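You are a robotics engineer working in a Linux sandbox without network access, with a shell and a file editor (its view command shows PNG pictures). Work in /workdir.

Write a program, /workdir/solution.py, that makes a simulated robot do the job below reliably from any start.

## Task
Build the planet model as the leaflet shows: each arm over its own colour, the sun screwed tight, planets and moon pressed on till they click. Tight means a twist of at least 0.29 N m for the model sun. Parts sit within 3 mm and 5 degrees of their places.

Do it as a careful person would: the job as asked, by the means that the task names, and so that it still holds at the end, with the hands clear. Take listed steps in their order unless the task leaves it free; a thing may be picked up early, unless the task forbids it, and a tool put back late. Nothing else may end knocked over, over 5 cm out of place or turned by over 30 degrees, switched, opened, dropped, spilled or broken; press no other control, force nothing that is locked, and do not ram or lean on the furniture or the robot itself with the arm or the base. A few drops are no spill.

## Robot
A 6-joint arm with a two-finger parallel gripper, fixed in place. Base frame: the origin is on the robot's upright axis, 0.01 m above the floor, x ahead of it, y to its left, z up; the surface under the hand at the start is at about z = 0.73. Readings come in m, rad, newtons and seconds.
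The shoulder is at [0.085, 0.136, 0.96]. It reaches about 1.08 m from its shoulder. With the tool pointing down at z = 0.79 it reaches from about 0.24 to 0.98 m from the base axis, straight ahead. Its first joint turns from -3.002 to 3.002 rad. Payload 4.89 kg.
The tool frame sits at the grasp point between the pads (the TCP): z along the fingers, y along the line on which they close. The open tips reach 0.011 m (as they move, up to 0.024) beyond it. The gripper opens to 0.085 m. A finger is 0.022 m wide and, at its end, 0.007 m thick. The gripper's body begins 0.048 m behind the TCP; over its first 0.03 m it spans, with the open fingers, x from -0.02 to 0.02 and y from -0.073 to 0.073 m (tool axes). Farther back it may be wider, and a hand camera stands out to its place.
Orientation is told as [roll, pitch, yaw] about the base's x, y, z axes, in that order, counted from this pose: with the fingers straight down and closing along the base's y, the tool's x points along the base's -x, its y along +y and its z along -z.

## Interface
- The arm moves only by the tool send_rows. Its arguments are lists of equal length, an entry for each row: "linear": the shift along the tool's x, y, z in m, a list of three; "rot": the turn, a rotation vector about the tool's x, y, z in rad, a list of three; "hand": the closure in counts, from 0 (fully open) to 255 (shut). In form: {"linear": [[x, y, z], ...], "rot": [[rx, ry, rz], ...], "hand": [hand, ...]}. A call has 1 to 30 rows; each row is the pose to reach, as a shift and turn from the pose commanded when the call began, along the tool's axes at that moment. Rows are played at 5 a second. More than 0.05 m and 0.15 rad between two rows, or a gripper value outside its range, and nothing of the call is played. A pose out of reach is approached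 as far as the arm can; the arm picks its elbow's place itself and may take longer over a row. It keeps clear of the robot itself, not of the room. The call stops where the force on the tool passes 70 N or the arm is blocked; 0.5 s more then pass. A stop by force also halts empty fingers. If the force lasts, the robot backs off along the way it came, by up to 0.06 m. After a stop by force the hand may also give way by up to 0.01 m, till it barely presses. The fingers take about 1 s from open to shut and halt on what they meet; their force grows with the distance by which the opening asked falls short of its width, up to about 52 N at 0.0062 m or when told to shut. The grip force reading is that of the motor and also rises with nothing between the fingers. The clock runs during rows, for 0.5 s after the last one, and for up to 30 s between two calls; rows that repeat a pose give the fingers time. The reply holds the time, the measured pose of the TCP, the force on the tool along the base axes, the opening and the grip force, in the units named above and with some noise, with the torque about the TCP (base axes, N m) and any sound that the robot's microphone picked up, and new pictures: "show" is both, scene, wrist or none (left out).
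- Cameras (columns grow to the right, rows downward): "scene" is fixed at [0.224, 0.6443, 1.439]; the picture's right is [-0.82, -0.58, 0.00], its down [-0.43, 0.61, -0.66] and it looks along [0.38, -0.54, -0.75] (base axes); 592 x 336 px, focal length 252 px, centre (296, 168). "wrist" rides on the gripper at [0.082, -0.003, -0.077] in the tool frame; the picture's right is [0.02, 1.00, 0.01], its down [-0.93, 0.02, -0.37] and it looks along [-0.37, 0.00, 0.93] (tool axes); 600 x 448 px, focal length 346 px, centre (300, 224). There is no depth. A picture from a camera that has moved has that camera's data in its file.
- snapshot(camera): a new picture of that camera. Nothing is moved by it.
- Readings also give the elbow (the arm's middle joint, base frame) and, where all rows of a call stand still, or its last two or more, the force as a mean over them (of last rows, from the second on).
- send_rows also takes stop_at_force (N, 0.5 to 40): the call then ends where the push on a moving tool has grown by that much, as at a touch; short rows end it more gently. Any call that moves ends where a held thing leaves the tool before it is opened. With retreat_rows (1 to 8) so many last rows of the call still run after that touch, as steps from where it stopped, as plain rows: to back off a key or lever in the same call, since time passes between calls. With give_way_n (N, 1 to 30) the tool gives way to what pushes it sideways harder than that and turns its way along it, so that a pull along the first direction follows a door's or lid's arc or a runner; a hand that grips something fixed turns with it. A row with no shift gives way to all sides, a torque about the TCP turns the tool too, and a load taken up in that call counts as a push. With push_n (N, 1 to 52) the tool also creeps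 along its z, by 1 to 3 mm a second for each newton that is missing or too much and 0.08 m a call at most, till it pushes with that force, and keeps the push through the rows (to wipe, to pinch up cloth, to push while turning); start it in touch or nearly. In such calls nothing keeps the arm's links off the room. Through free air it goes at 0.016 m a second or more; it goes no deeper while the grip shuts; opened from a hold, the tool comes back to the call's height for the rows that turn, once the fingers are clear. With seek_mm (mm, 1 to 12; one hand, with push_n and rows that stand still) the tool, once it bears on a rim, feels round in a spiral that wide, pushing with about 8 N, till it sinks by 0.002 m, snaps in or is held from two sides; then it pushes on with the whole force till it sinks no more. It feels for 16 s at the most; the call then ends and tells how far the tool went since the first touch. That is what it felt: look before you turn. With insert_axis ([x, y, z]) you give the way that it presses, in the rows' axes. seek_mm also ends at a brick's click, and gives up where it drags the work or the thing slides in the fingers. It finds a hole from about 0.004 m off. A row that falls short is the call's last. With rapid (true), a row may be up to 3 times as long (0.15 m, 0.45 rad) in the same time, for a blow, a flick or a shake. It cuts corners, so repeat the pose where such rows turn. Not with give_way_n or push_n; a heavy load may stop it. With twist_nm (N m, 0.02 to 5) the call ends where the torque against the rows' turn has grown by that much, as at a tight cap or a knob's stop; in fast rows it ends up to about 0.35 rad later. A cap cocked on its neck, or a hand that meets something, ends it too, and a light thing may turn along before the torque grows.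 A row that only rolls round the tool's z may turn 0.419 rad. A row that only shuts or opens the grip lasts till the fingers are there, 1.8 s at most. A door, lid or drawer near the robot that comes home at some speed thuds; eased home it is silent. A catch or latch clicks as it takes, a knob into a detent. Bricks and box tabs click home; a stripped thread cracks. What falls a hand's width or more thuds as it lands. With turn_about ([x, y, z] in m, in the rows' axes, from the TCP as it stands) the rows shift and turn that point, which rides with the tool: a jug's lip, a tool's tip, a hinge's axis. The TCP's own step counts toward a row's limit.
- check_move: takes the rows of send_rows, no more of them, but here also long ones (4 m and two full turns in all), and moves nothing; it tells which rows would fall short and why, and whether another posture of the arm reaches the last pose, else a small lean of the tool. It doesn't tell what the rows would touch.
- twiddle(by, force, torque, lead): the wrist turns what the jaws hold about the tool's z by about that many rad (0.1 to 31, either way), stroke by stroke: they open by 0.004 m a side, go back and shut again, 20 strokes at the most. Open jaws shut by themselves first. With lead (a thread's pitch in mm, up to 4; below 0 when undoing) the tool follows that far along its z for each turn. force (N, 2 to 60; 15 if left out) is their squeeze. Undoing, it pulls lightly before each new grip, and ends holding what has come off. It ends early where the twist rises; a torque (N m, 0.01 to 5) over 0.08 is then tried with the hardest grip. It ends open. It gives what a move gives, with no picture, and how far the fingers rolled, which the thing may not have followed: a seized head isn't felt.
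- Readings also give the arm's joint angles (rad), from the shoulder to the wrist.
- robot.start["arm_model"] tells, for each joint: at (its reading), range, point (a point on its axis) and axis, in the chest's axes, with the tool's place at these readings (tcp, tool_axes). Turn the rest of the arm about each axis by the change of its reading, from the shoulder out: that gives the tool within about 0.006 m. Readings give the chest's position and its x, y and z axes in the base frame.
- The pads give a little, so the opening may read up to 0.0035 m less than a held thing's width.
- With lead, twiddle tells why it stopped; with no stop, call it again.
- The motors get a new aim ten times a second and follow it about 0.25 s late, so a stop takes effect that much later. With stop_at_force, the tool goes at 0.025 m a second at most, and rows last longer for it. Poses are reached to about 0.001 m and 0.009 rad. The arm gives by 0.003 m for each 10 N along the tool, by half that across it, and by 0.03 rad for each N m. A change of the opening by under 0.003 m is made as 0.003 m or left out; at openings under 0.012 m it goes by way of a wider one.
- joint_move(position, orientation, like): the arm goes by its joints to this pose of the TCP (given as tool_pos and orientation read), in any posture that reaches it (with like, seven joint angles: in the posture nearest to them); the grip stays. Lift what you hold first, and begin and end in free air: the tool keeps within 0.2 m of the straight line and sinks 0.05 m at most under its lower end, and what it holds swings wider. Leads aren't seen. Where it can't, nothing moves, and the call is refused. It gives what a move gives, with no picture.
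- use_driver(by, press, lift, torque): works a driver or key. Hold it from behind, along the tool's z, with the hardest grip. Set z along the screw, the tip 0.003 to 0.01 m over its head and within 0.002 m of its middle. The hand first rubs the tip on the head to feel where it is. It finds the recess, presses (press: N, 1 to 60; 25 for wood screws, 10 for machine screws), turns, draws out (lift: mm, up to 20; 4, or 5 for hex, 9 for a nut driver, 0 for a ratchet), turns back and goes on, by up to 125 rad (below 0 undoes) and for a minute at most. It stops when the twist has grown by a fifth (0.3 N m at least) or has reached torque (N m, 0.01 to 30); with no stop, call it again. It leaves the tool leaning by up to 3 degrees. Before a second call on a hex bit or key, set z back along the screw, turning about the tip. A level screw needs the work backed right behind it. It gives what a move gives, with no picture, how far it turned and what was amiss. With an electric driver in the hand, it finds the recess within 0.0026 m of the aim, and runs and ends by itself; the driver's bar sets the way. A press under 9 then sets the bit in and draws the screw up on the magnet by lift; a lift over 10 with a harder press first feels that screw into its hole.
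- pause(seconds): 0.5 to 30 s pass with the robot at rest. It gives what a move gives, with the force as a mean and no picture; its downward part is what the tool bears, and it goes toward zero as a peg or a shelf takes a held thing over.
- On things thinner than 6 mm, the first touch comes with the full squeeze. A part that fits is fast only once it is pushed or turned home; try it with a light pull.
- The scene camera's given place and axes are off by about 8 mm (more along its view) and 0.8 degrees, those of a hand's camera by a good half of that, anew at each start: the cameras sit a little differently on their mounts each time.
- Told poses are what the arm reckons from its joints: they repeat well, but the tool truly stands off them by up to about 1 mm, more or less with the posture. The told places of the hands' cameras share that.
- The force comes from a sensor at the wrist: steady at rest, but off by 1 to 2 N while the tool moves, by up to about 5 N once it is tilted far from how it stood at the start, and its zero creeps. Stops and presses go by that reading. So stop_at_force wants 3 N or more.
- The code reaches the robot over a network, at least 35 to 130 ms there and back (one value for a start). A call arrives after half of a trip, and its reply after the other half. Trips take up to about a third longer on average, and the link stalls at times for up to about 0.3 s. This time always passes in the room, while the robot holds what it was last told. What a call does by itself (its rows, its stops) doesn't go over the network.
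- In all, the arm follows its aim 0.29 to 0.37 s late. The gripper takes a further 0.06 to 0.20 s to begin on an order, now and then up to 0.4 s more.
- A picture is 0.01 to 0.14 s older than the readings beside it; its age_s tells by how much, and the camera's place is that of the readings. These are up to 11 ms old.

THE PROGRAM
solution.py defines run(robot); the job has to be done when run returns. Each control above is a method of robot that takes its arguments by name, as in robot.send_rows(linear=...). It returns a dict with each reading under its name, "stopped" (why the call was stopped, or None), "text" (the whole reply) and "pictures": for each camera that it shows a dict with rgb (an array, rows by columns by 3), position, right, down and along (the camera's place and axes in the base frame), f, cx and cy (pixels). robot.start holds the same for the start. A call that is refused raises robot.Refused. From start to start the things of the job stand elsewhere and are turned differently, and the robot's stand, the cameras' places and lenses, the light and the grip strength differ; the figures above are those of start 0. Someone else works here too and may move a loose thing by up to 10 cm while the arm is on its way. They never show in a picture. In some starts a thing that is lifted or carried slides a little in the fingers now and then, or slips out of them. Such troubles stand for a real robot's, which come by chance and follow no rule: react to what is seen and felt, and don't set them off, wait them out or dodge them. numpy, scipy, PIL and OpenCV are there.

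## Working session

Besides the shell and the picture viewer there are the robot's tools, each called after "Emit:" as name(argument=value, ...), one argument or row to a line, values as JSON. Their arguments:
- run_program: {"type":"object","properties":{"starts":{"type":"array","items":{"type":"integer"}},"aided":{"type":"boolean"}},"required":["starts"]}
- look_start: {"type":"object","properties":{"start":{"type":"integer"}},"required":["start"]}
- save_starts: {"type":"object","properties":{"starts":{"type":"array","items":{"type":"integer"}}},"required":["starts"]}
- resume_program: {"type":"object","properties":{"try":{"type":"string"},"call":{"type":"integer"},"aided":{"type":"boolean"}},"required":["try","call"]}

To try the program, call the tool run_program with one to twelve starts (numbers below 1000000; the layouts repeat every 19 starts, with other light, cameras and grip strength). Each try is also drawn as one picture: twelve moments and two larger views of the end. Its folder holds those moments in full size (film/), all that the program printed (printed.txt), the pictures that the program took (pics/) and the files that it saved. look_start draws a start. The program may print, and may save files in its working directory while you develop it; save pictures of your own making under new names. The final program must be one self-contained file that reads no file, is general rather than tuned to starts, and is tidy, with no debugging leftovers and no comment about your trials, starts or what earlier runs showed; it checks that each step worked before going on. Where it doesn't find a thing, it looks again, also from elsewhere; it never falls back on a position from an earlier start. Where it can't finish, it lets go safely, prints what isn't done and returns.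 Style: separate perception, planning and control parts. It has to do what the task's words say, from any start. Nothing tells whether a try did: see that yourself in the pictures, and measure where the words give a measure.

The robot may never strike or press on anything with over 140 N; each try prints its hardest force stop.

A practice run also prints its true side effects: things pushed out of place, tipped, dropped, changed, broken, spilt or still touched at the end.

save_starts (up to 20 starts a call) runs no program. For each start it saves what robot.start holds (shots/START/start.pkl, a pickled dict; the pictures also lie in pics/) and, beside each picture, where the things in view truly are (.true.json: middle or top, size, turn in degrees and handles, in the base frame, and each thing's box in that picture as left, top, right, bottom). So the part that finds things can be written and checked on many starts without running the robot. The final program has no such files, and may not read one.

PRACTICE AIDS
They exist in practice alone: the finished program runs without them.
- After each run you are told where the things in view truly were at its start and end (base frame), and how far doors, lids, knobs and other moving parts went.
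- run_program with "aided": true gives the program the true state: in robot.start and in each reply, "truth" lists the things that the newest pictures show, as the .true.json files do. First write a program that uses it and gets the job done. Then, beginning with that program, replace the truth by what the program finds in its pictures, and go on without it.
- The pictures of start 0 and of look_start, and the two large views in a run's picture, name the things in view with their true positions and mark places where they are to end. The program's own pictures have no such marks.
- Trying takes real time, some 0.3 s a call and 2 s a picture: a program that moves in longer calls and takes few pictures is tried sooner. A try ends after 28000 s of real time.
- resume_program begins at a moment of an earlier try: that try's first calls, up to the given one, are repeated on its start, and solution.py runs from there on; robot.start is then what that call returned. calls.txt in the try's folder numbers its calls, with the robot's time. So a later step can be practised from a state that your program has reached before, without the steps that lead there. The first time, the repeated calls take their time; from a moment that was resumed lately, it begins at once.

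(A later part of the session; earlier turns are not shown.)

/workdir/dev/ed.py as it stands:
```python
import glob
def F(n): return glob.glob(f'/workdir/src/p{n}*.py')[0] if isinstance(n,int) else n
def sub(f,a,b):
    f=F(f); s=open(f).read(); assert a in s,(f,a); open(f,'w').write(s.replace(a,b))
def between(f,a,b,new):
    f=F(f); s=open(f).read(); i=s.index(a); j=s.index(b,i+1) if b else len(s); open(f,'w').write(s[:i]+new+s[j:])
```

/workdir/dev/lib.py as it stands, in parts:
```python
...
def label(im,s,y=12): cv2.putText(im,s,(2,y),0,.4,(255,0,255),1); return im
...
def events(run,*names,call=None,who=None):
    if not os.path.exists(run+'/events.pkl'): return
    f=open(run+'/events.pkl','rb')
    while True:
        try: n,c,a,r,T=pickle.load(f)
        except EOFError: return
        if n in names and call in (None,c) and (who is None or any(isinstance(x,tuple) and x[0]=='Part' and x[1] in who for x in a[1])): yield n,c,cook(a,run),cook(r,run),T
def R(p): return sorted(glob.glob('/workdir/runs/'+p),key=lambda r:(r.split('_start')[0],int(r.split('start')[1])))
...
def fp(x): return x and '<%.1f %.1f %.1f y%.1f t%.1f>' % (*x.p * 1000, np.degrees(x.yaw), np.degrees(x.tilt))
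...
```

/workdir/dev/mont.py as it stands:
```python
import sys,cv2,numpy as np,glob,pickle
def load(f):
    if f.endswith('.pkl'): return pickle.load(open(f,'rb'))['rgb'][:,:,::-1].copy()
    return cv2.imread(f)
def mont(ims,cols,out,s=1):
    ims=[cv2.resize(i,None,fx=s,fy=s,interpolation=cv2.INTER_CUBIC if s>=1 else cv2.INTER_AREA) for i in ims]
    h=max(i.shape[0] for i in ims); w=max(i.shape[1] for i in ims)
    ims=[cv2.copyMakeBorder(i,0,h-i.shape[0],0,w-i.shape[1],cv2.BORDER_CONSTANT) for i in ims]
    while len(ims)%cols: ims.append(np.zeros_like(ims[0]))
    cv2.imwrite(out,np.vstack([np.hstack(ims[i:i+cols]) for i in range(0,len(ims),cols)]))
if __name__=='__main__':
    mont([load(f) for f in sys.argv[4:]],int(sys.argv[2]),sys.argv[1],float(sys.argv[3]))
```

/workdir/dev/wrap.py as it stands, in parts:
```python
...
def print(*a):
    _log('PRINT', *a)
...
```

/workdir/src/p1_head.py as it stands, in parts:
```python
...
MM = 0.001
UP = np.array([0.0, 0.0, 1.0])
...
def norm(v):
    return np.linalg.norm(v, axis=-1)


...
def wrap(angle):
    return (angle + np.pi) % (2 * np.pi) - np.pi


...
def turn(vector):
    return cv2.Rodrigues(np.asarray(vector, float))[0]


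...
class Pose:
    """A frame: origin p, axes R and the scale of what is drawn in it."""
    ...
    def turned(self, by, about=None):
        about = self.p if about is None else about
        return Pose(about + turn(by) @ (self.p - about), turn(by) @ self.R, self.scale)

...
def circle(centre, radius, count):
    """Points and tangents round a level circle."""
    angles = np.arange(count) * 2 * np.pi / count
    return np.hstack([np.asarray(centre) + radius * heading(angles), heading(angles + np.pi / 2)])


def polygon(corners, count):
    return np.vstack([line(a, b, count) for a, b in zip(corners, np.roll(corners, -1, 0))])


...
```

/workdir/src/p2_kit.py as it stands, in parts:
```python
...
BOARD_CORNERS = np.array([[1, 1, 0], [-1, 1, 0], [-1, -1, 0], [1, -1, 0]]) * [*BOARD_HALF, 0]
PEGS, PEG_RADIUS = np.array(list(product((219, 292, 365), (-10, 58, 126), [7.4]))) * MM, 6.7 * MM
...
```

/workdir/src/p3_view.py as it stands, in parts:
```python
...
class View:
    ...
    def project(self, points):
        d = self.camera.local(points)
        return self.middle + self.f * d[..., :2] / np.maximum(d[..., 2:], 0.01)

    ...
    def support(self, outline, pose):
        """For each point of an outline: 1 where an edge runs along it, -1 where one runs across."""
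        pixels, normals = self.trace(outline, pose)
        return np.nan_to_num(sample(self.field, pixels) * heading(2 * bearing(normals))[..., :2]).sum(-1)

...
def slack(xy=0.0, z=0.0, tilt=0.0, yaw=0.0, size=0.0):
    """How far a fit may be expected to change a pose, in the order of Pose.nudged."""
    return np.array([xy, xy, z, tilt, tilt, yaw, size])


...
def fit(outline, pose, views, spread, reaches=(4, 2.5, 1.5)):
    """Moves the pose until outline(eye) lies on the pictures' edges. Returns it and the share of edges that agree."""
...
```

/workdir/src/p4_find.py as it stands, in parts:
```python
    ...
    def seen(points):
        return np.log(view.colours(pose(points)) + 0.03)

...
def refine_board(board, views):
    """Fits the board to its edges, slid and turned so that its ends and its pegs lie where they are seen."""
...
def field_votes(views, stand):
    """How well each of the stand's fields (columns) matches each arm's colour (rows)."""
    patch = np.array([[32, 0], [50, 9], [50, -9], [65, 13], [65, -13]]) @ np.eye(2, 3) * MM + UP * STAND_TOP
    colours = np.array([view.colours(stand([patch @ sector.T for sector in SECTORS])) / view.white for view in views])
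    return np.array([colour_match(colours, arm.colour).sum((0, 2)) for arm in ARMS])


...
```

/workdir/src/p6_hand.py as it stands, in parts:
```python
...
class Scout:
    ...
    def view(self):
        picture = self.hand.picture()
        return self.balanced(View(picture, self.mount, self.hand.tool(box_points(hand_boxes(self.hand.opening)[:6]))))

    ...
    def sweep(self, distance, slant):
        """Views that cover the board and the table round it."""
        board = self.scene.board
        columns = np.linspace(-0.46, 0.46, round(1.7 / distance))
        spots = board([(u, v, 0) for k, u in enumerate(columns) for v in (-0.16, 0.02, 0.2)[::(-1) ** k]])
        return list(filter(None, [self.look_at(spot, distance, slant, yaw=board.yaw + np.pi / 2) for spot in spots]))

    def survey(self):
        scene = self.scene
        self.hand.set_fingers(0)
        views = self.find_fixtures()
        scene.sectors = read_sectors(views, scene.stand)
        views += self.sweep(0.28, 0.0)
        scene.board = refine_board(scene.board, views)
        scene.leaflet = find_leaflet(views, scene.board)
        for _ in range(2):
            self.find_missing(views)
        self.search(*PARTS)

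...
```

```bash
cd /workdir/dev; cat > t_rb.py <<'E'
from lib import *
def scores(board, views):
    def fitted(pose):
        return fit(lambda eye: edges, pose, views, slack(0.02, 0, 0, 0.03), (16, 12, 8, 4, 2))
    edges = polygon(BOARD_CORNERS, 40)
    ends=edges[edges[:, 3] == 0]; pegs=np.vstack([circle(peg, PEG_RADIUS, 12) for peg in PEGS])
    slides = np.outer(np.arange(-250, 251) * MM, np.eye(6)[0])
    board,ag = fitted(board); out=''
    for pose in (board, board.turned(UP * np.pi)):
        a,b = [sum(view.support(m + slides[:, None], pose).sum(1) for view in views) for m in (ends,pegs)]
        k=(a+b).argmax(); P,g=fitted(pose @ Pose(slides[k, :3]))
        out+=' | %4d ends %4.0f pegs %4.0f %s %.2f'%(k-250,a[k],b[k],fp(P),g)
    return '%s %.2f'%(fp(board),ag)+out
for run in R(sys.argv[1]):
    for n,c,a,r,T in list(events(run,'refine_board'))[:1]:
        print(run[-11:],fp(a[0]),scores(*a),flush=True)
E
(python t_rb.py '035*' > ../tmp/e1.txt &); python t_rb.py '036*'; sleep 3; cat ../tmp/e1.txt
cat > t_c89.py <<'E'
from lib import *
run=R('036_start89')[0]; ims=[]
for n,c,a,r,T in list(events(run,'refine_board'))[:1]:
    for v in a[1][:2]+a[1][7::2][:10]:
        im=v.c['rgb'][:,:,::-1].copy()
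        for b,col in ((a[0],(255,0,0)),(r,(0,0,255))):
            for u in v.project(b(np.vstack([polygon(BOARD_CORNERS,200)[:,:3],BOARD_CORNERS,PEGS]))):
                if abs(u).max()<2000: cv2.circle(im,tuple(u.round().astype(int).tolist()),2,col,-1)
        ims.append(label(im,str(v.call)))
ims.append(cv2.imread(run+'/pics/000_scene.png'))
mont(ims,4,'/workdir/tmp/m.png',.75)
E
python t_c89.py
```

```text
036_start69 <738.1 232.3 755.6 y-95.0 t0.0> <738.7 239.8 755.6 y-94.0 t0.0> 0.35 |    0 ends  186 pegs  411 <738.7 239.8 755.6 y-94.0 t0.0> 0.35 |    0 ends  186 pegs    8 <738.7 239.8 755.6 y86.0 t0.0> 0.35
036_start75 <710.4 213.1 755.1 y-87.0 t0.0> <710.6 223.3 755.1 y-86.2 t0.0> 0.39 |    0 ends  232 pegs  280 <710.6 223.3 755.1 y-86.2 t0.0> 0.39 |    0 ends  232 pegs    6 <710.6 223.3 755.1 y93.8 t0.0> 0.39
036_start80 <736.1 -303.3 748.3 y-131.0 t0.0> <733.8 -299.3 748.3 y-131.4 t0.0> 0.26 |    1 ends  115 pegs  171 <733.8 -299.3 748.3 y-131.4 t0.0> 0.26 |    0 ends  124 pegs    8 <733.8 -299.3 748.3 y48.6 t0.0> 0.26
036_start81 <718.5 170.1 757.1 y-96.0 t0.0> <713.1 156.5 757.1 y-96.2 t0.0> 0.42 |    0 ends  208 pegs  314 <713.1 156.5 757.1 y-96.2 t0.0> 0.42 |    0 ends  208 pegs  -12 <713.1 156.5 757.1 y83.8 t0.0> 0.42
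036_start82 <478.9 518.5 740.1 y-46.0 t0.0> <480.5 520.8 740.1 y-45.8 t0.0> 0.39 |    0 ends  304 pegs  299 <480.5 520.8 740.1 y-45.8 t0.0> 0.39 |    0 ends  304 pegs  -12 <480.5 520.8 740.1 y134.2 t0.0> 0.39
036_start83 <700.6 202.0 750.7 y-89.0 t0.0> <697.6 201.5 750.7 y-88.9 t0.0> 0.32 |    0 ends  201 pegs  262 <697.6 201.5 750.7 y-88.9 t0.0> 0.32 |    0 ends  201 pegs   -6 <697.6 201.5 750.7 y91.1 t0.0> 0.32
036_start84 <663.1 102.2 757.4 y-92.0 t0.0> <663.5 99.8 757.4 y-92.2 t0.0> 0.52 |    0 ends  323 pegs  495 <663.5 99.8 757.4 y-92.2 t0.0> 0.52 |    0 ends  323 pegs    1 <663.5 99.8 757.4 y87.8 t0.0> 0.52
036_start85 <752.9 202.9 742.1 y-89.0 t0.0> <748.6 201.2 742.1 y-88.4 t0.0> 0.29 |    1 ends  142 pegs  206 <748.6 201.2 742.1 y-88.4 t0.0> 0.29 |    1 ends  152 pegs   -5 <748.6 201.2 742.1 y91.6 t0.0> 0.29
036_start86 <684.2 148.5 738.9 y-93.0 t0.0> <684.6 139.4 738.9 y-93.1 t0.0> 0.36 |    0 ends  235 pegs  302 <684.6 139.4 738.9 y-93.1 t0.0> 0.36 |    0 ends  235 pegs    8 <684.6 139.4 738.9 y86.9 t0.0> 0.36
036_start87 <689.4 205.5 741.2 y-85.0 t0.0> <690.1 212.1 741.2 y-84.6 t0.0> 0.49 |    0 ends  296 pegs  388 <690.1 212.1 741.2 y-84.6 t0.0> 0.49 |    0 ends  296 pegs    2 <690.1 212.1 741.2 y95.4 t0.0> 0.49
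036_start88 <738.3 237.3 755.1 y-94.0 t0.0> <738.2 239.7 755.1 y-94.0 t0.0> 0.45 |    0 ends  240 pegs  418 <738.2 239.7 755.1 y-94.0 t0.0> 0.45 |    0 ends  240 pegs    2 <738.2 239.7 755.1 y86.0 t0.0> 0.45
036_start89 <813.2 202.8 747.4 y-96.0 t0.0> <808.5 212.2 747.4 y-95.7 t0.0> 0.04 |  121 ends  126 pegs    4 <783.3 96.4 747.4 y-95.7 t0.0> 0.15 | -121 ends  126 pegs    0 <783.3 96.4 747.4 y84.3 t0.0> 0.15
035_start68 <690.8 206.7 741.0 y-85.0 t0.0> <691.7 213.1 741.0 y-84.5 t0.0> 0.38 |    0 ends  238 pegs  346 <691.7 213.1 741.0 y-84.5 t0.0> 0.38 |    0 ends  238 pegs   -4 <691.7 213.1 741.0 y95.5 t0.0> 0.38
035_start69 <738.2 232.4 755.3 y-95.0 t0.0> <738.6 238.9 755.3 y-94.0 t0.0> 0.41 |   -1 ends  277 pegs  418 <738.6 238.9 755.3 y-94.0 t0.0> 0.41 |    1 ends  277 pegs    4 <738.6 238.9 755.3 y86.0 t0.0> 0.41
035_start70 <778.5 113.3 747.4 y-97.0 t0.0> <781.1 96.0 747.4 y-96.3 t0.0> 0.44 |    0 ends  245 pegs  297 <781.1 96.0 747.4 y-96.3 t0.0> 0.44 |    0 ends  245 pegs   -9 <781.1 96.0 747.4 y83.7 t0.0> 0.44
035_start71 <419.2 -567.4 750.3 y-143.0 t0.0> <426.5 -574.7 750.3 y-141.2 t0.0> 0.24 | -177 ends  197 pegs  239 <563.9 -464.2 750.3 y-141.2 t0.0> 0.36 |  177 ends  197 pegs   17 <563.9 -464.2 750.3 y38.8 t0.0> 0.36
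035_start72 <699.0 222.0 744.0 y-91.0 t0.0> <695.7 216.2 744.0 y-90.8 t0.0> 0.41 |    1 ends  193 pegs  286 <695.7 216.2 744.0 y-90.8 t0.0> 0.41 |    0 ends  205 pegs   12 <695.7 216.2 744.0 y89.2 t0.0> 0.41
035_start73 <690.8 134.0 749.3 y-93.0 t0.0> <691.9 128.4 749.3 y-92.9 t0.0> 0.49 |    0 ends  206 pegs  298 <691.9 128.4 749.3 y-92.9 t0.0> 0.49 |    0 ends  206 pegs    9 <691.9 128.4 749.3 y87.1 t0.0> 0.49
035_start74 <754.2 213.4 754.7 y-93.0 t0.0> <749.6 198.5 754.7 y-93.3 t0.0> 0.22 |   -1 ends  150 pegs  299 <749.6 198.5 754.7 y-93.3 t0.0> 0.22 |    2 ends  149 pegs    6 <749.6 198.5 754.7 y86.7 t0.0> 0.22
035_start75 <710.5 213.0 755.5 y-87.0 t0.0> <710.8 223.4 755.5 y-86.2 t0.0> 0.37 |    0 ends  227 pegs  273 <710.8 223.4 755.5 y-86.2 t0.0> 0.37 |    0 ends  227 pegs    2 <710.8 223.4 755.5 y93.8 t0.0> 0.37
035_start76 <713.5 259.6 739.1 y-90.0 t0.0> <711.7 253.6 739.1 y-90.2 t0.0> 0.33 |    0 ends  251 pegs  281 <711.7 253.6 739.1 y-90.2 t0.0> 0.33 |    0 ends  251 pegs  -20 <711.7 253.6 739.1 y89.8 t0.0> 0.33
035_start77 <690.0 -343.9 740.5 y-137.0 t0.0> <676.4 -354.1 740.5 y-137.1 t0.0> 0.55 |    0 ends  231 pegs  396 <676.4 -354.1 740.5 y-137.1 t0.0> 0.55 |    0 ends  231 pegs    7 <676.4 -354.1 740.5 y42.9 t0.0> 0.55
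035_start78 <659.1 229.6 747.1 y-90.0 t0.0> <659.8 228.6 747.1 y-90.3 t0.0> 0.39 |    0 ends  235 pegs  405 <659.8 228.6 747.1 y-90.3 t0.0> 0.39 |    0 ends  235 pegs    2 <659.8 228.6 747.1 y89.7 t0.0> 0.39
035_start79 <715.9 87.6 745.1 y-84.0 t0.0> <719.9 71.9 745.1 y-83.4 t0.0> 0.24 | -140 ends  162 pegs  314 <703.5 213.0 745.1 y-83.4 t0.0> 0.36 |  141 ends  185 pegs    8 <703.5 213.0 745.1 y96.6 t0.0> 0.36
```

View /workdir/tmp/m.png

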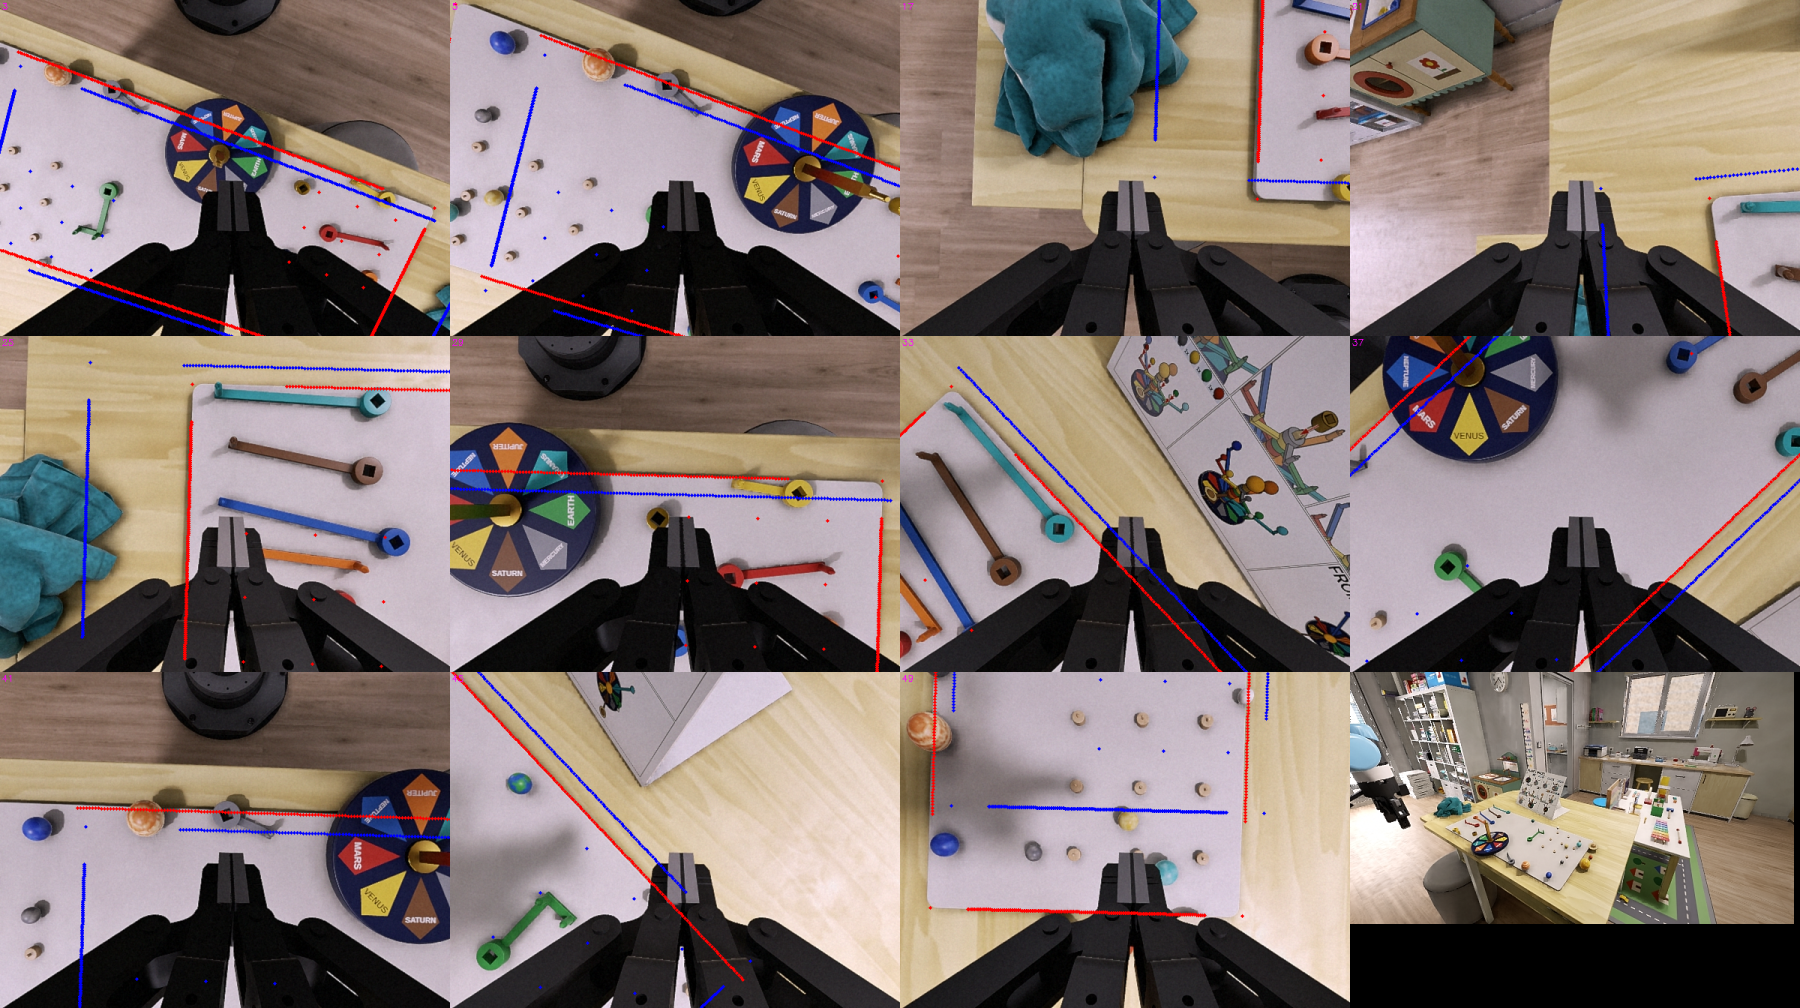

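```bash
cd /workdir; sed -n 1,125p src/p3*.py
```

```text
# ======================================================================================================================
# Perception
# ======================================================================================================================

def edge_field(image):
    """Per pixel, the direction of the colour edge as a doubled angle's cosine and sine; near zero where it is faint."""
    dx, dy = (np.nan_to_num(cv2.Sobel(image, -1, *order, scale=1 / 8)) for order in ((1, 0), (0, 1)))
    xx, yy, xy = ((a * b) @ np.ones(3, "f4") for a, b in ((dx, dx), (dy, dy), (dx, dy)))
    return np.dstack([xx - yy, 2 * xy]) / (xx + yy + 0.013 ** 2)[..., None]


def sample(image, pixels):
    """The image's values at these pixels; NaN outside it."""
    rows = pixels.reshape(len(pixels), -1, 2).astype("f4")
    found = cv2.remap(image, rows, None, cv2.INTER_LINEAR, borderValue=(np.nan,) * 3)
    return found.reshape(pixels.shape[:-1] + image.shape[2:])


class View:
    """A picture and where it was taken from. The mount corrects the camera's told pose."""

    def __init__(self, picture, mount=HERE, hidden=()):
        self.image = cv2.GaussianBlur(picture["rgb"].astype("f4") / 255, (0, 0), 0.6)
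        self.f, self.middle = picture["f"], np.array([picture["cx"], picture["cy"]]) - 0.5
        u, _, vt = np.linalg.svd(np.array([picture["right"], picture["down"], picture["along"]]).T)
        self.told = Pose(picture["position"], u @ vt)
        self.camera = self.told @ mount
        for corners in hidden:
            cv2.fillConvexPoly(self.image, cv2.convexHull(self.project(corners).round().astype("i4")), (np.nan,) * 3)
        self.field = edge_field(self.image)
        self.white = np.ones(3, "f4")

    def project(self, points):
        d = self.camera.local(points)
        return self.middle + self.f * d[..., :2] / np.maximum(d[..., 2:], 0.01)

    def colours(self, points):
        """The colours seen at these points; NaN where they are out of the picture or behind the fingers."""
        return sample(self.image, self.project(points))

    def shows(self, outline, pose):
        """Which points of an outline are in sight."""
        return np.isfinite(self.colours(pose(outline[:, :3]))[:, 0])

    def trace(self, outline, pose):
        """An outline's pixels and normals."""
        pixels = self.project(pose(outline[..., :3]))
        ahead = self.project(pose(outline[..., :3] + 1e-4 * outline[..., 3:]))
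        return pixels, unit(ahead - pixels)[..., ::-1] * [1, -1]

    def support(self, outline, pose):
        """For each point of an outline: 1 where an edge runs along it, -1 where one runs across."""
        pixels, normals = self.trace(outline, pose)
        return np.nan_to_num(sample(self.field, pixels) * heading(2 * bearing(normals))[..., :2]).sum(-1)

    def edges(self, outline, pose, reach):
        """For each point of an outline, the strongest edge within reach pixels: its pixel, normal and strength."""
        pixels, normals = self.trace(outline, pose)
        steps = np.arange(-reach - 1, reach + 1.01, 0.5)
        profile = sample(self.image, pixels[:, None] + steps[:, None] * normals[:, None])
        slope = norm(profile[:, 2:] - profile[:, :-2])
        peaks = np.where((slope[:, 1:-1] >= slope[:, 2:]) & (slope[:, 1:-1] > slope[:, :-2]), slope[:, 1:-1], 0)
        best = peaks.argmax(1)
        a, b, c = (np.nan_to_num(slope[np.arange(len(best)), best + k]) for k in range(3))
        offset = steps[best + 2] + 0.25 * np.clip((a - c) / np.minimum(a - 2 * b + c, -1e-6), -1, 1)
        return pixels + offset[:, None] * normals, normals, peaks.max(1)


def slack(xy=0.0, z=0.0, tilt=0.0, yaw=0.0, size=0.0):
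    """How far a fit may be expected to change a pose, in the order of Pose.nudged."""
    return np.array([xy, xy, z, tilt, tilt, yaw, size])


def robust_step(misfit, x, spread, tolerance):
    """One Gauss-Newton step that ignores misfits well beyond the tolerance and keeps x within about its spread."""
    free = np.flatnonzero(spread)
    start = misfit(x)
    slopes = np.stack([(misfit(x + 1e-6 * e) - start) / 1e-6 for e in np.eye(len(x))[free]], 1)
    step = np.zeros(len(free))
    for width in tolerance * np.array([2, 1.5, 1, 1]):
        weighted = slopes.T / (1 + ((start + slopes @ step) / width) ** 2) ** 2
        step = -np.linalg.solve(weighted @ slopes + np.diag(spread[free] ** -2.0),
                                weighted @ start + x[free] / spread[free] ** 2)
    return x + step @ np.eye(len(x))[free]


def match_edges(view, outline, pose, reach):
    """Pairs an outline with the picture's edges; returns a function that gives their distances for any pose."""
    pixels, normals, strength = view.edges(outline, pose, reach)
    clear = strength > 0.025
    points, pixels, normals = outline[clear, :3], pixels[clear], normals[clear]
    return lambda other: ((view.project(other(points)) - pixels) * normals).sum(1)


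def fit(outline, pose, views, spread, reaches=(4, 2.5, 1.5)):
    """Moves the pose until outline(eye) lies on the pictures' edges. Returns it and the share of edges that agree."""
    x = np.zeros(7)
    for reach in reaches:
        now = pose.nudged(x)
        outlines = [outline(now.local(view.camera.p)) for view in views]
        matches = [match_edges(view, edges, now, reach) for view, edges in zip(views, outlines)]

        def misfit(y):
            trial = pose.nudged(y)
            return np.concatenate([match(trial) for match in matches])

        x = robust_step(misfit, x, spread, reach / 2)
    shown = sum(max(view.shows(edges, now).sum(), 0.3 * len(edges)) for view, edges in zip(views, outlines))
    return pose.nudged(x), np.exp(-(misfit(x) / 0.8) ** 2).sum() / shown


def spot_stand(view, centre, half, cell):
    """Searches a level area for the dark disc with its eight fields. Returns a score and a rough pose."""
    grid = level_grid(centre + UP * STAND_TOP, half, cell)
    light = view.colours(grid).max(-1)
    n = int((STAND_RADIUS + 0.02) / cell)
    middle, best = 4 * n + 2, (0.0, None)
    for yaw, scale in product(np.arange(9) * np.pi / 36, np.linspace(0.88, 1.12, 5)):
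        model = np.full((2 * middle, 2 * middle), 0.7, "f4")
        cv2.circle(model, (middle, middle), int(4 * scale * STAND_RADIUS / cell), 0.15, -1)
        for sector in SECTORS:
            corners = scale * (KITE @ (turn(UP * yaw) @ sector).T)[:, :2]
            cv2.fillConvexPoly(model, np.round(middle + 4 * corners / cell).astype("i4"), 0.6)
        model = cv2.resize(model, (2 * n + 1, 2 * n + 1), interpolation=cv2.INTER_AREA)
        match = cv2.matchTemplate(np.nan_to_num(light, nan=0.4), model, cv2.TM_CCOEFF_NORMED)
```

```bash
cd /workdir && cat > tmp/e.py <<'E'
import sys; sys.path.insert(0,'/workdir/dev')
from ed import *
between(4,'def refine_board(','def field_votes(','''def refine_board(board, views):
    """Fits the roughly known board to its edges and pegs; None if the views don't show the pegs."""
    def fitted(pose):
        return fit(lambda eye: edges, pose, views, slack(0.02, 0, 0, 0.03), (16, 12, 8, 4, 2))[0]

    def support(marks, pose):
        return sum(view.support(marks, pose).sum(-1) for view in views)

    edges, pegs = polygon(BOARD_CORNERS, 40), np.vstack([circle(peg, PEG_RADIUS, 12) for peg in PEGS])
    crosswise = np.vstack([edges[edges[:, 3] == 0], pegs])
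    slides = np.outer(np.arange(-250, 251) * MM, np.eye(6)[0])
    for yaw, across in product((0, -0.07, 0.07, np.pi), (0, -0.022, 0.022, -0.044, 0.044)):
        pose = fitted(board @ Pose([0, across, 0], turn(UP * yaw)))
        for _ in range(2):
            pose = fitted(pose @ Pose(slides[support(crosswise + slides[:, None], pose).argmax(), :3]))
        if support(pegs, pose) > 0.6 * len(pegs) and support(edges, pose) > len(edges):
            return pose
    return None


''')
E
python tmp/e.py; cd dev; cat > t_rb2.py <<'E'
from lib import *
edges, pegs = polygon(BOARD_CORNERS, 40), np.vstack([circle(peg, PEG_RADIUS, 12) for peg in PEGS])
rng=np.random.default_rng(0)
for run in sum([R(x) for x in sys.argv[1:]],[]):
    for n,c,a,r,T in list(events(run,'refine_board'))[:1]:
        V=a[1]; t=time.time(); P=refine_board(*a)
        if P is None: print(run,'NONE'); continue
        out='%s %s pegs %.2f edges %.2f %.1fs |'%(run[-11:],fp(P),*[sum(v.support(m,P).mean() for v in V) for m in (pegs,edges)],time.time()-t)
        for k in range(4):
            t=time.time(); Q=refine_board(P@Pose(rng.uniform(-1,1,3)*[.2,.05,0],turn(UP*rng.uniform(-.09,.09))),V)
            out+=' NONE' if Q is None else ' %.1fmm/%.1f(%ds)'%(norm(Q.p-P.p)*1000,np.degrees(wrap(Q.yaw-P.yaw)),time.time()-t)
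        print(out,flush=True)
E
(timeout 560 python t_rb2.py '035*' '033*' > ../tmp/e1.txt &); timeout 560 python t_rb2.py '036*' '032*'; sleep 5; cat ../tmp/e1.txt
```

```text
036_start69 <738.7 239.9 755.6 y-94.0 t0.0> pegs 3.82 edges 4.58 1.0s | 0.0mm/-0.0(0s) 0.0mm/0.0(2s) 0.4mm/-0.2(1s) 0.0mm/0.0(5s)
036_start75 <710.6 223.3 755.1 y-86.2 t0.0> pegs 2.60 edges 3.93 1.1s | 0.0mm/-0.0(1s) 0.0mm/-0.0(3s) 0.0mm/-0.0(1s) 0.0mm/-0.0(0s)
036_start80 <733.8 -299.3 748.3 y-131.4 t0.0> pegs 1.43 edges 2.62 1.0s | 0.0mm/0.0(0s) 0.0mm/0.0(2s) 0.0mm/0.0(1s) 0.0mm/-0.0(1s)
036_start81 <713.1 156.5 757.1 y-96.2 t0.0> pegs 2.91 edges 4.41 1.0s | 6.6mm/-1.4(1s) 0.0mm/-0.0(5s) 0.0mm/-0.0(0s) 0.0mm/-0.0(2s)
036_start82 <480.5 520.8 740.1 y-45.8 t0.0> pegs 2.77 edges 4.53 1.0s | 0.0mm/0.0(0s) 0.0mm/0.0(2s) 0.0mm/-0.0(4s) 0.0mm/0.0(3s)
036_start83 <697.6 201.5 750.7 y-88.9 t0.0> pegs 2.43 edges 3.08 1.0s | 0.0mm/0.0(1s) 0.0mm/0.0(1s) 0.0mm/0.0(1s) 0.0mm/-0.0(4s)
036_start84 <663.5 99.8 757.4 y-92.2 t0.0> pegs 4.58 edges 5.52 1.1s | 0.0mm/-0.0(4s) 0.0mm/-0.0(0s) 0.0mm/0.0(0s) 0.0mm/0.0(1s)
036_start85 <748.6 201.2 742.1 y-88.4 t0.0> pegs 1.77 edges 3.13 1.1s | 0.0mm/-0.0(5s) 0.0mm/-0.0(3s) 0.0mm/-0.0(0s) 0.0mm/-0.0(3s)
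036_start86 <684.6 139.4 738.9 y-93.1 t0.0> pegs 2.79 edges 3.72 1.1s | 0.0mm/-0.0(1s) 0.0mm/-0.0(1s) 0.0mm/0.0(1s) 0.0mm/0.0(0s)
036_start87 <690.1 212.1 741.2 y-84.6 t0.0> pegs 3.59 edges 4.88 1.0s | 0.0mm/0.0(1s) 0.0mm/-0.0(2s) 0.0mm/0.0(1s) 0.0mm/0.0(3s)
036_start88 <738.2 239.7 755.1 y-94.0 t0.0> pegs 3.87 edges 4.26 1.1s | 0.0mm/-0.0(1s) 2.3mm/0.6(1s) 0.0mm/-0.0(1s) 0.0mm/-0.0(3s)
036_start89 <781.0 96.9 747.4 y-96.3 t0.0> pegs 1.52 edges 2.43 1.1s | 0.0mm/0.0(2s) 0.0mm/-0.0(1s) 0.0mm/-0.0(3s) 0.0mm/0.0(0s)
032_start44 <479.7 520.8 739.3 y-45.8 t0.0> pegs 2.43 edges 4.25 1.0s | 0.0mm/0.0(3s) 0.0mm/0.0(2s) 0.0mm/0.0(3s) 0.0mm/-0.0(1s)
032_start45 <697.6 200.4 750.5 y-88.9 t0.0> pegs 3.66 edges 4.08 1.0s | 0.0mm/-0.0(0s) 0.0mm/-0.0(0s) 0.0mm/-0.0(1s) 0.0mm/-0.0(3s)
032_start46 <663.7 100.2 757.7 y-92.2 t0.0> pegs 4.06 edges 4.72 1.0s | 0.0mm/0.0(0s) 0.0mm/0.0(0s) 0.0mm/-0.0(1s) 0.0mm/-0.0(1s)
032_start47 <748.2 199.6 741.9 y-88.4 t0.0> pegs 3.94 edges 5.40 1.0s | 0.0mm/-0.0(1s) 0.0mm/0.0(1s) 0.0mm/-0.0(1s) 0.0mm/0.0(1s)
032_start48 <684.8 138.5 739.1 y-93.0 t0.0> pegs 3.28 edges 4.12 1.0s | 0.0mm/-0.0(3s) 0.0mm/0.0(0s) 0.0mm/0.0(1s) 0.0mm/0.0(2s)
032_start49 <691.2 211.2 740.9 y-84.6 t0.0> pegs 2.97 edges 5.25 1.0s | 0.0mm/0.0(0s) 0.0mm/0.0(0s) 0.0mm/0.0(0s) 0.0mm/0.0(0s)
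032_start50 <739.0 238.9 755.5 y-93.9 t0.0> pegs 3.60 edges 4.29 1.0s | 0.0mm/-0.0(3s) 0.0mm/-0.0(0s) 0.0mm/-0.0(1s) 0.0mm/-0.0(0s)
032_start51 <781.5 97.4 747.4 y-96.3 t0.0> pegs 2.23 edges 2.81 1.0s | 0.0mm/0.0(2s) 0.0mm/0.0(0s) 0.0mm/0.0(1s) 0.0mm/0.0(2s)
032_start52 <564.0 -464.0 750.4 y-141.2 t0.0> pegs 2.34 edges 3.48 1.0s | 0.0mm/0.0(0s) 0.0mm/0.0(0s) 0.0mm/0.0(0s) 68.4mm/-0.0(1s)
032_start53 <696.3 217.0 743.6 y-90.8 t0.0> pegs 2.73 edges 4.53 1.0s | 0.0mm/0.0(0s) 0.0mm/0.0(1s) 0.0mm/-0.0(2s) 66.1mm/-0.6(3s)
032_start54 <691.6 127.9 748.9 y-92.9 t0.0> pegs 2.42 edges 3.26 1.1s | 0.0mm/-0.0(1s) 76.2mm/-1.2(1s) 0.0mm/0.0(0s) 0.0mm/-0.0(4s)
032_start55 <749.6 199.2 753.7 y-93.2 t0.0> pegs 4.24 edges 5.18 1.0s | 0.0mm/-0.0(3s) 0.0mm/0.0(1s) 0.0mm/0.0(0s) 0.0mm/0.0(2s)
035_start68 <691.7 213.1 741.0 y-84.5 t0.0> pegs 3.20 edges 4.17 1.0s | 0.0mm/-0.0(0s) 0.0mm/0.0(1s) 0.0mm/0.0(2s) 0.0mm/0.0(3s)
035_start69 <738.6 238.9 755.3 y-94.0 t0.0> pegs 3.31 edges 4.92 1.0s | 0.0mm/-0.0(1s) 0.0mm/-0.0(3s) 0.0mm/0.0(1s) 0.0mm/0.0(1s)
035_start70 <781.1 96.0 747.4 y-96.3 t0.0> pegs 2.75 edges 3.72 1.0s | 0.0mm/0.0(0s) 0.0mm/0.0(2s) 0.0mm/-0.0(1s) 0.0mm/0.0(2s)
035_start71 <563.9 -464.2 750.3 y-141.2 t0.0> pegs 2.31 edges 3.38 1.0s | 0.0mm/-0.0(2s) 0.0mm/0.0(5s) 0.0mm/-0.0(0s) 0.0mm/0.0(3s)
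035_start72 <695.7 216.2 744.0 y-90.8 t0.0> pegs 2.51 edges 4.13 1.0s | 0.0mm/0.0(0s) 3.9mm/0.8(0s) 0.0mm/-0.0(3s) 68.0mm/-0.3(3s)
035_start73 <691.9 128.4 749.3 y-92.9 t0.0> pegs 2.76 edges 4.44 1.0s | 0.0mm/-0.0(1s) 0.0mm/-0.0(1s) 0.0mm/-0.0(1s) 0.0mm/-0.0(2s)
035_start74 <749.6 198.5 754.7 y-93.3 t0.0> pegs 2.65 edges 2.95 1.0s | 0.0mm/0.0(4s) 0.0mm/0.0(3s) 0.0mm/0.0(1s) 0.0mm/0.0(2s)
035_start75 <710.8 223.4 755.5 y-86.2 t0.0> pegs 2.53 edges 3.87 1.0s | 0.0mm/-0.0(5s) 0.0mm/-0.0(3s) 0.0mm/-0.0(1s) 0.0mm/-0.0(1s)
035_start76 <711.7 253.6 739.1 y-90.2 t0.0> pegs 2.60 edges 3.85 1.0s | 0.0mm/0.0(1s) 0.0mm/0.0(1s) 0.0mm/0.0(1s) 0.0mm/0.0(1s)
035_start77 <676.4 -354.1 740.5 y-137.1 t0.0> pegs 3.67 edges 4.73 1.1s | 0.0mm/-0.0(4s) 0.0mm/-0.0(2s) 0.0mm/-0.0(1s) 0.0mm/-0.0(3s)
035_start78 <659.8 228.6 747.1 y-90.3 t0.0> pegs 3.75 edges 4.29 1.1s | 0.0mm/-0.0(1s) 0.0mm/0.0(1s) 0.0mm/-0.0(1s) 0.0mm/-0.0(3s)
035_start79 <703.5 213.1 745.1 y-83.4 t0.0> pegs 2.36 edges 3.41 1.1s | 0.0mm/0.0(2s) 0.0mm/0.0(3s) 0.0mm/0.0(3s) 0.0mm/0.0(0s)
033_start56 <711.5 223.3 755.5 y-86.2 t0.0> pegs 2.48 edges 3.70 1.0s | 0.0mm/0.0(3s) 0.0mm/0.0(1s) 0.0mm/0.0(3s) 70.3mm/-0.0(1s)
033_start57 <712.0 253.5 739.0 y-90.2 t0.0> pegs 4.22 edges 5.11 1.1s | 0.0mm/0.0(2s) 0.0mm/-0.0(2s) 0.0mm/0.0(1s) 0.0mm/0.0(3s)
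033_start58 <676.3 -353.8 740.4 y-137.1 t0.0> pegs 3.57 edges 4.83 1.0s | 0.0mm/-0.0(0s) 0.0mm/-0.0(0s) 0.0mm/-0.0(1s) 0.0mm/-0.0(1s)
033_start59 <659.4 228.7 747.2 y-90.3 t0.0> pegs 3.66 edges 4.36 1.0s | 0.0mm/0.0(1s) 0.0mm/0.0(1s) 0.0mm/0.0(1s) 0.0mm/0.0(2s)
033_start60 <703.2 212.9 745.2 y-83.4 t0.0> pegs 2.91 edges 3.39 1.1s | 0.0mm/-0.0(5s) 0.0mm/0.0(0s) 0.0mm/-0.0(0s) 0.0mm/0.0(4s)
033_start61 <733.9 -300.1 748.4 y-131.5 t0.0> pegs 2.62 edges 4.22 1.0s | 0.3mm/0.1(1s) 0.0mm/0.0(1s) 0.0mm/0.0(2s) 0.0mm/-0.0(1s)
033_start62 <713.0 156.0 756.7 y-96.2 t0.0> pegs 3.22 edges 3.89 1.0s | 0.0mm/-0.0(5s) 0.0mm/-0.0(1s) 0.0mm/-0.0(3s) 0.0mm/-0.0(1s)
033_start63 <480.8 520.8 740.2 y-45.8 t0.0> pegs 2.02 edges 3.75 1.0s | 0.0mm/-0.0(2s) 0.0mm/-0.0(0s) 0.0mm/-0.0(1s) 18.1mm/3.7(0s)
033_start64 <697.3 200.9 750.4 y-88.9 t0.0> pegs 3.69 edges 4.49 1.0s | 0.0mm/-0.0(0s) 0.0mm/0.0(0s) 0.0mm/-0.0(0s) 0.0mm/-0.0(3s)
033_start65 <663.3 99.8 757.4 y-92.3 t0.0> pegs 4.31 edges 5.87 1.0s | 0.0mm/-0.0(1s) 0.0mm/-0.0(1s) 0.0mm/-0.0(2s) 0.0mm/-0.0(1s)
033_start66 <748.3 199.2 741.7 y-88.4 t0.0> pegs 1.94 edges 3.13 1.0s | 0.0mm/-0.0(1s) 0.0mm/-0.0(1s) 0.0mm/0.0(1s) 0.0mm/-0.0(4s)
```

```bash
cd /workdir && pkill -f t_rb2; cat > tmp/e.py <<'E'
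import sys; sys.path.insert(0,'/workdir/dev')
from ed import *
between(4,'def refine_board(','def field_votes(','''def refine_board(board, views):
    """Moves the roughly known board, either way round, until its edges and its pegs lie where they are seen."""
    def fitted(pose):
        return fit(lambda eye: edges, pose, views, slack(0.02, 0, 0, 0.03), (16, 12, 8, 4, 2))[0]

    def support(outline, pose):
        return sum(view.support(outline, pose).sum(-1) for view in views)

    def slid(pose):
        return fitted(pose @ Pose(slides[support(crosswise + slides[:, None], pose).argmax(), :3]))

    edges, pegs = polygon(BOARD_CORNERS, 40), np.vstack([circle(peg, PEG_RADIUS, 12) for peg in PEGS])
    crosswise = np.vstack([edges[edges[:, 3] == 0], pegs])
    slides = np.outer(np.arange(-250, 251) * MM, np.eye(6)[0])
    found = [slid(slid(fitted(board @ Pose([0, across, 0], turn(UP * yaw)))))
             for yaw, across in product((0, np.pi), np.linspace(-0.044, 0.044, 5))]
    return max(found, key=lambda pose: support(edges, pose) + support(pegs, pose))


''')
sub(6,'''        views += self.sweep(0.28, 0.0)
        scene.board = refine_board(scene.board, views)
''','''        for _ in range(3):
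            views += self.sweep(0.28, 0.0)
            swept, scene.board = scene.board, refine_board(scene.board, views)
            if norm(scene.board.p - swept.p) < 0.06:
                break
''')
E
python tmp/e.py; cd dev; sed -i 's/for k in range(4)/for k in range(2)/' t_rb2.py
(timeout 500 python t_rb2.py '035*' > ../tmp/e1.txt &); timeout 500 python t_rb2.py '036_start8*' '032_start5[234]'; sleep 5; cat ../tmp/e1.txt
```

```text
036_start80 <733.8 -299.3 748.3 y-131.4 t0.0> pegs 1.43 edges 2.62 9.8s | 0.0mm/0.0(9s) 0.0mm/-0.0(9s)
036_start81 <713.1 156.5 757.1 y-96.2 t0.0> pegs 2.91 edges 4.41 9.4s | 0.0mm/-0.0(9s) 0.0mm/-0.0(8s)
036_start82 <480.5 520.8 740.1 y-45.8 t0.0> pegs 2.77 edges 4.53 10.0s | 0.0mm/-0.0(10s) 0.0mm/0.0(9s)
036_start83 <697.6 201.5 750.7 y-88.9 t0.0> pegs 2.43 edges 3.08 10.3s | 0.0mm/0.0(10s) 0.0mm/-0.0(10s)
036_start84 <663.5 99.8 757.4 y-92.2 t0.0> pegs 4.58 edges 5.52 11.4s | 0.0mm/0.0(11s) 0.0mm/-0.0(11s)
036_start85 <748.6 201.2 742.1 y-88.4 t0.0> pegs 1.77 edges 3.13 10.9s | 0.0mm/0.0(10s) 0.0mm/-0.0(11s)
036_start86 <684.6 139.4 738.9 y-93.1 t0.0> pegs 2.79 edges 3.72 11.0s | 0.0mm/0.0(10s) 0.0mm/0.0(10s)
036_start87 <690.1 212.1 741.2 y-84.6 t0.0> pegs 3.59 edges 4.88 11.2s | 0.0mm/-0.0(10s) 0.0mm/-0.0(10s)
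036_start88 <738.2 239.7 755.1 y-94.0 t0.0> pegs 3.87 edges 4.26 10.5s | 0.0mm/-0.0(10s) 0.0mm/-0.0(10s)
036_start89 <781.0 96.9 747.4 y-96.3 t0.0> pegs 1.52 edges 2.43 9.8s | 0.0mm/-0.0(10s) 0.0mm/-0.0(9s)
032_start52 <564.0 -464.0 750.4 y-141.2 t0.0> pegs 2.34 edges 3.48 10.5s | 0.0mm/0.0(9s) 0.0mm/0.0(10s)
032_start53 <696.3 217.0 743.6 y-90.8 t0.0> pegs 2.73 edges 4.53 10.2s | 0.0mm/-0.0(9s) 0.0mm/-0.0(10s)
032_start54 <691.6 127.9 748.9 y-92.9 t0.0> pegs 2.42 edges 3.26 9.9s | 0.0mm/0.0(10s) 0.0mm/-0.0(10s)
035_start68 <691.7 213.1 741.0 y-84.5 t0.0> pegs 3.20 edges 4.17 10.0s | 0.0mm/-0.0(9s) 0.0mm/-0.0(9s)
035_start69 <738.6 238.9 755.3 y-94.0 t0.0> pegs 3.31 edges 4.92 9.6s | 0.0mm/-0.0(9s) 0.0mm/-0.0(9s)
035_start70 <781.1 96.0 747.4 y-96.3 t0.0> pegs 2.75 edges 3.72 9.9s | 0.0mm/-0.0(9s) 0.0mm/-0.0(9s)
035_start71 <563.9 -464.2 750.3 y-141.2 t0.0> pegs 2.31 edges 3.38 10.0s | 0.0mm/0.0(10s) 0.0mm/0.0(10s)
035_start72 <695.7 216.2 744.0 y-90.8 t0.0> pegs 2.51 edges 4.13 11.4s | 0.0mm/0.0(11s) 0.0mm/0.0(11s)
035_start73 <691.9 128.4 749.3 y-92.9 t0.0> pegs 2.76 edges 4.44 11.0s | 0.0mm/-0.0(10s) 0.0mm/-0.0(11s)
035_start74 <749.6 198.5 754.7 y-93.3 t0.0> pegs 2.65 edges 2.95 11.1s | 0.0mm/0.0(10s) 0.1mm/0.0(10s)
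035_start75 <710.8 223.4 755.5 y-86.2 t0.0> pegs 2.53 edges 3.87 11.2s | 0.0mm/-0.0(10s) 0.0mm/-0.0(10s)
035_start76 <711.7 253.6 739.1 y-90.2 t0.0> pegs 2.60 edges 3.85 10.5s | 0.0mm/0.0(10s) 0.0mm/0.0(10s)
035_start77 <676.4 -354.1 740.5 y-137.1 t0.0> pegs 3.67 edges 4.73 10.4s | 0.0mm/-0.0(10s) 0.0mm/-0.0(10s)
035_start78 <659.8 228.6 747.1 y-90.3 t0.0> pegs 3.75 edges 4.29 10.9s | 0.0mm/-0.0(9s) 0.0mm/-0.0(10s)
035_start79 <703.5 213.1 745.1 y-83.4 t0.0> pegs 2.36 edges 3.41 10.1s | 0.0mm/0.0(10s) 0.0mm/0.0(9s)
```

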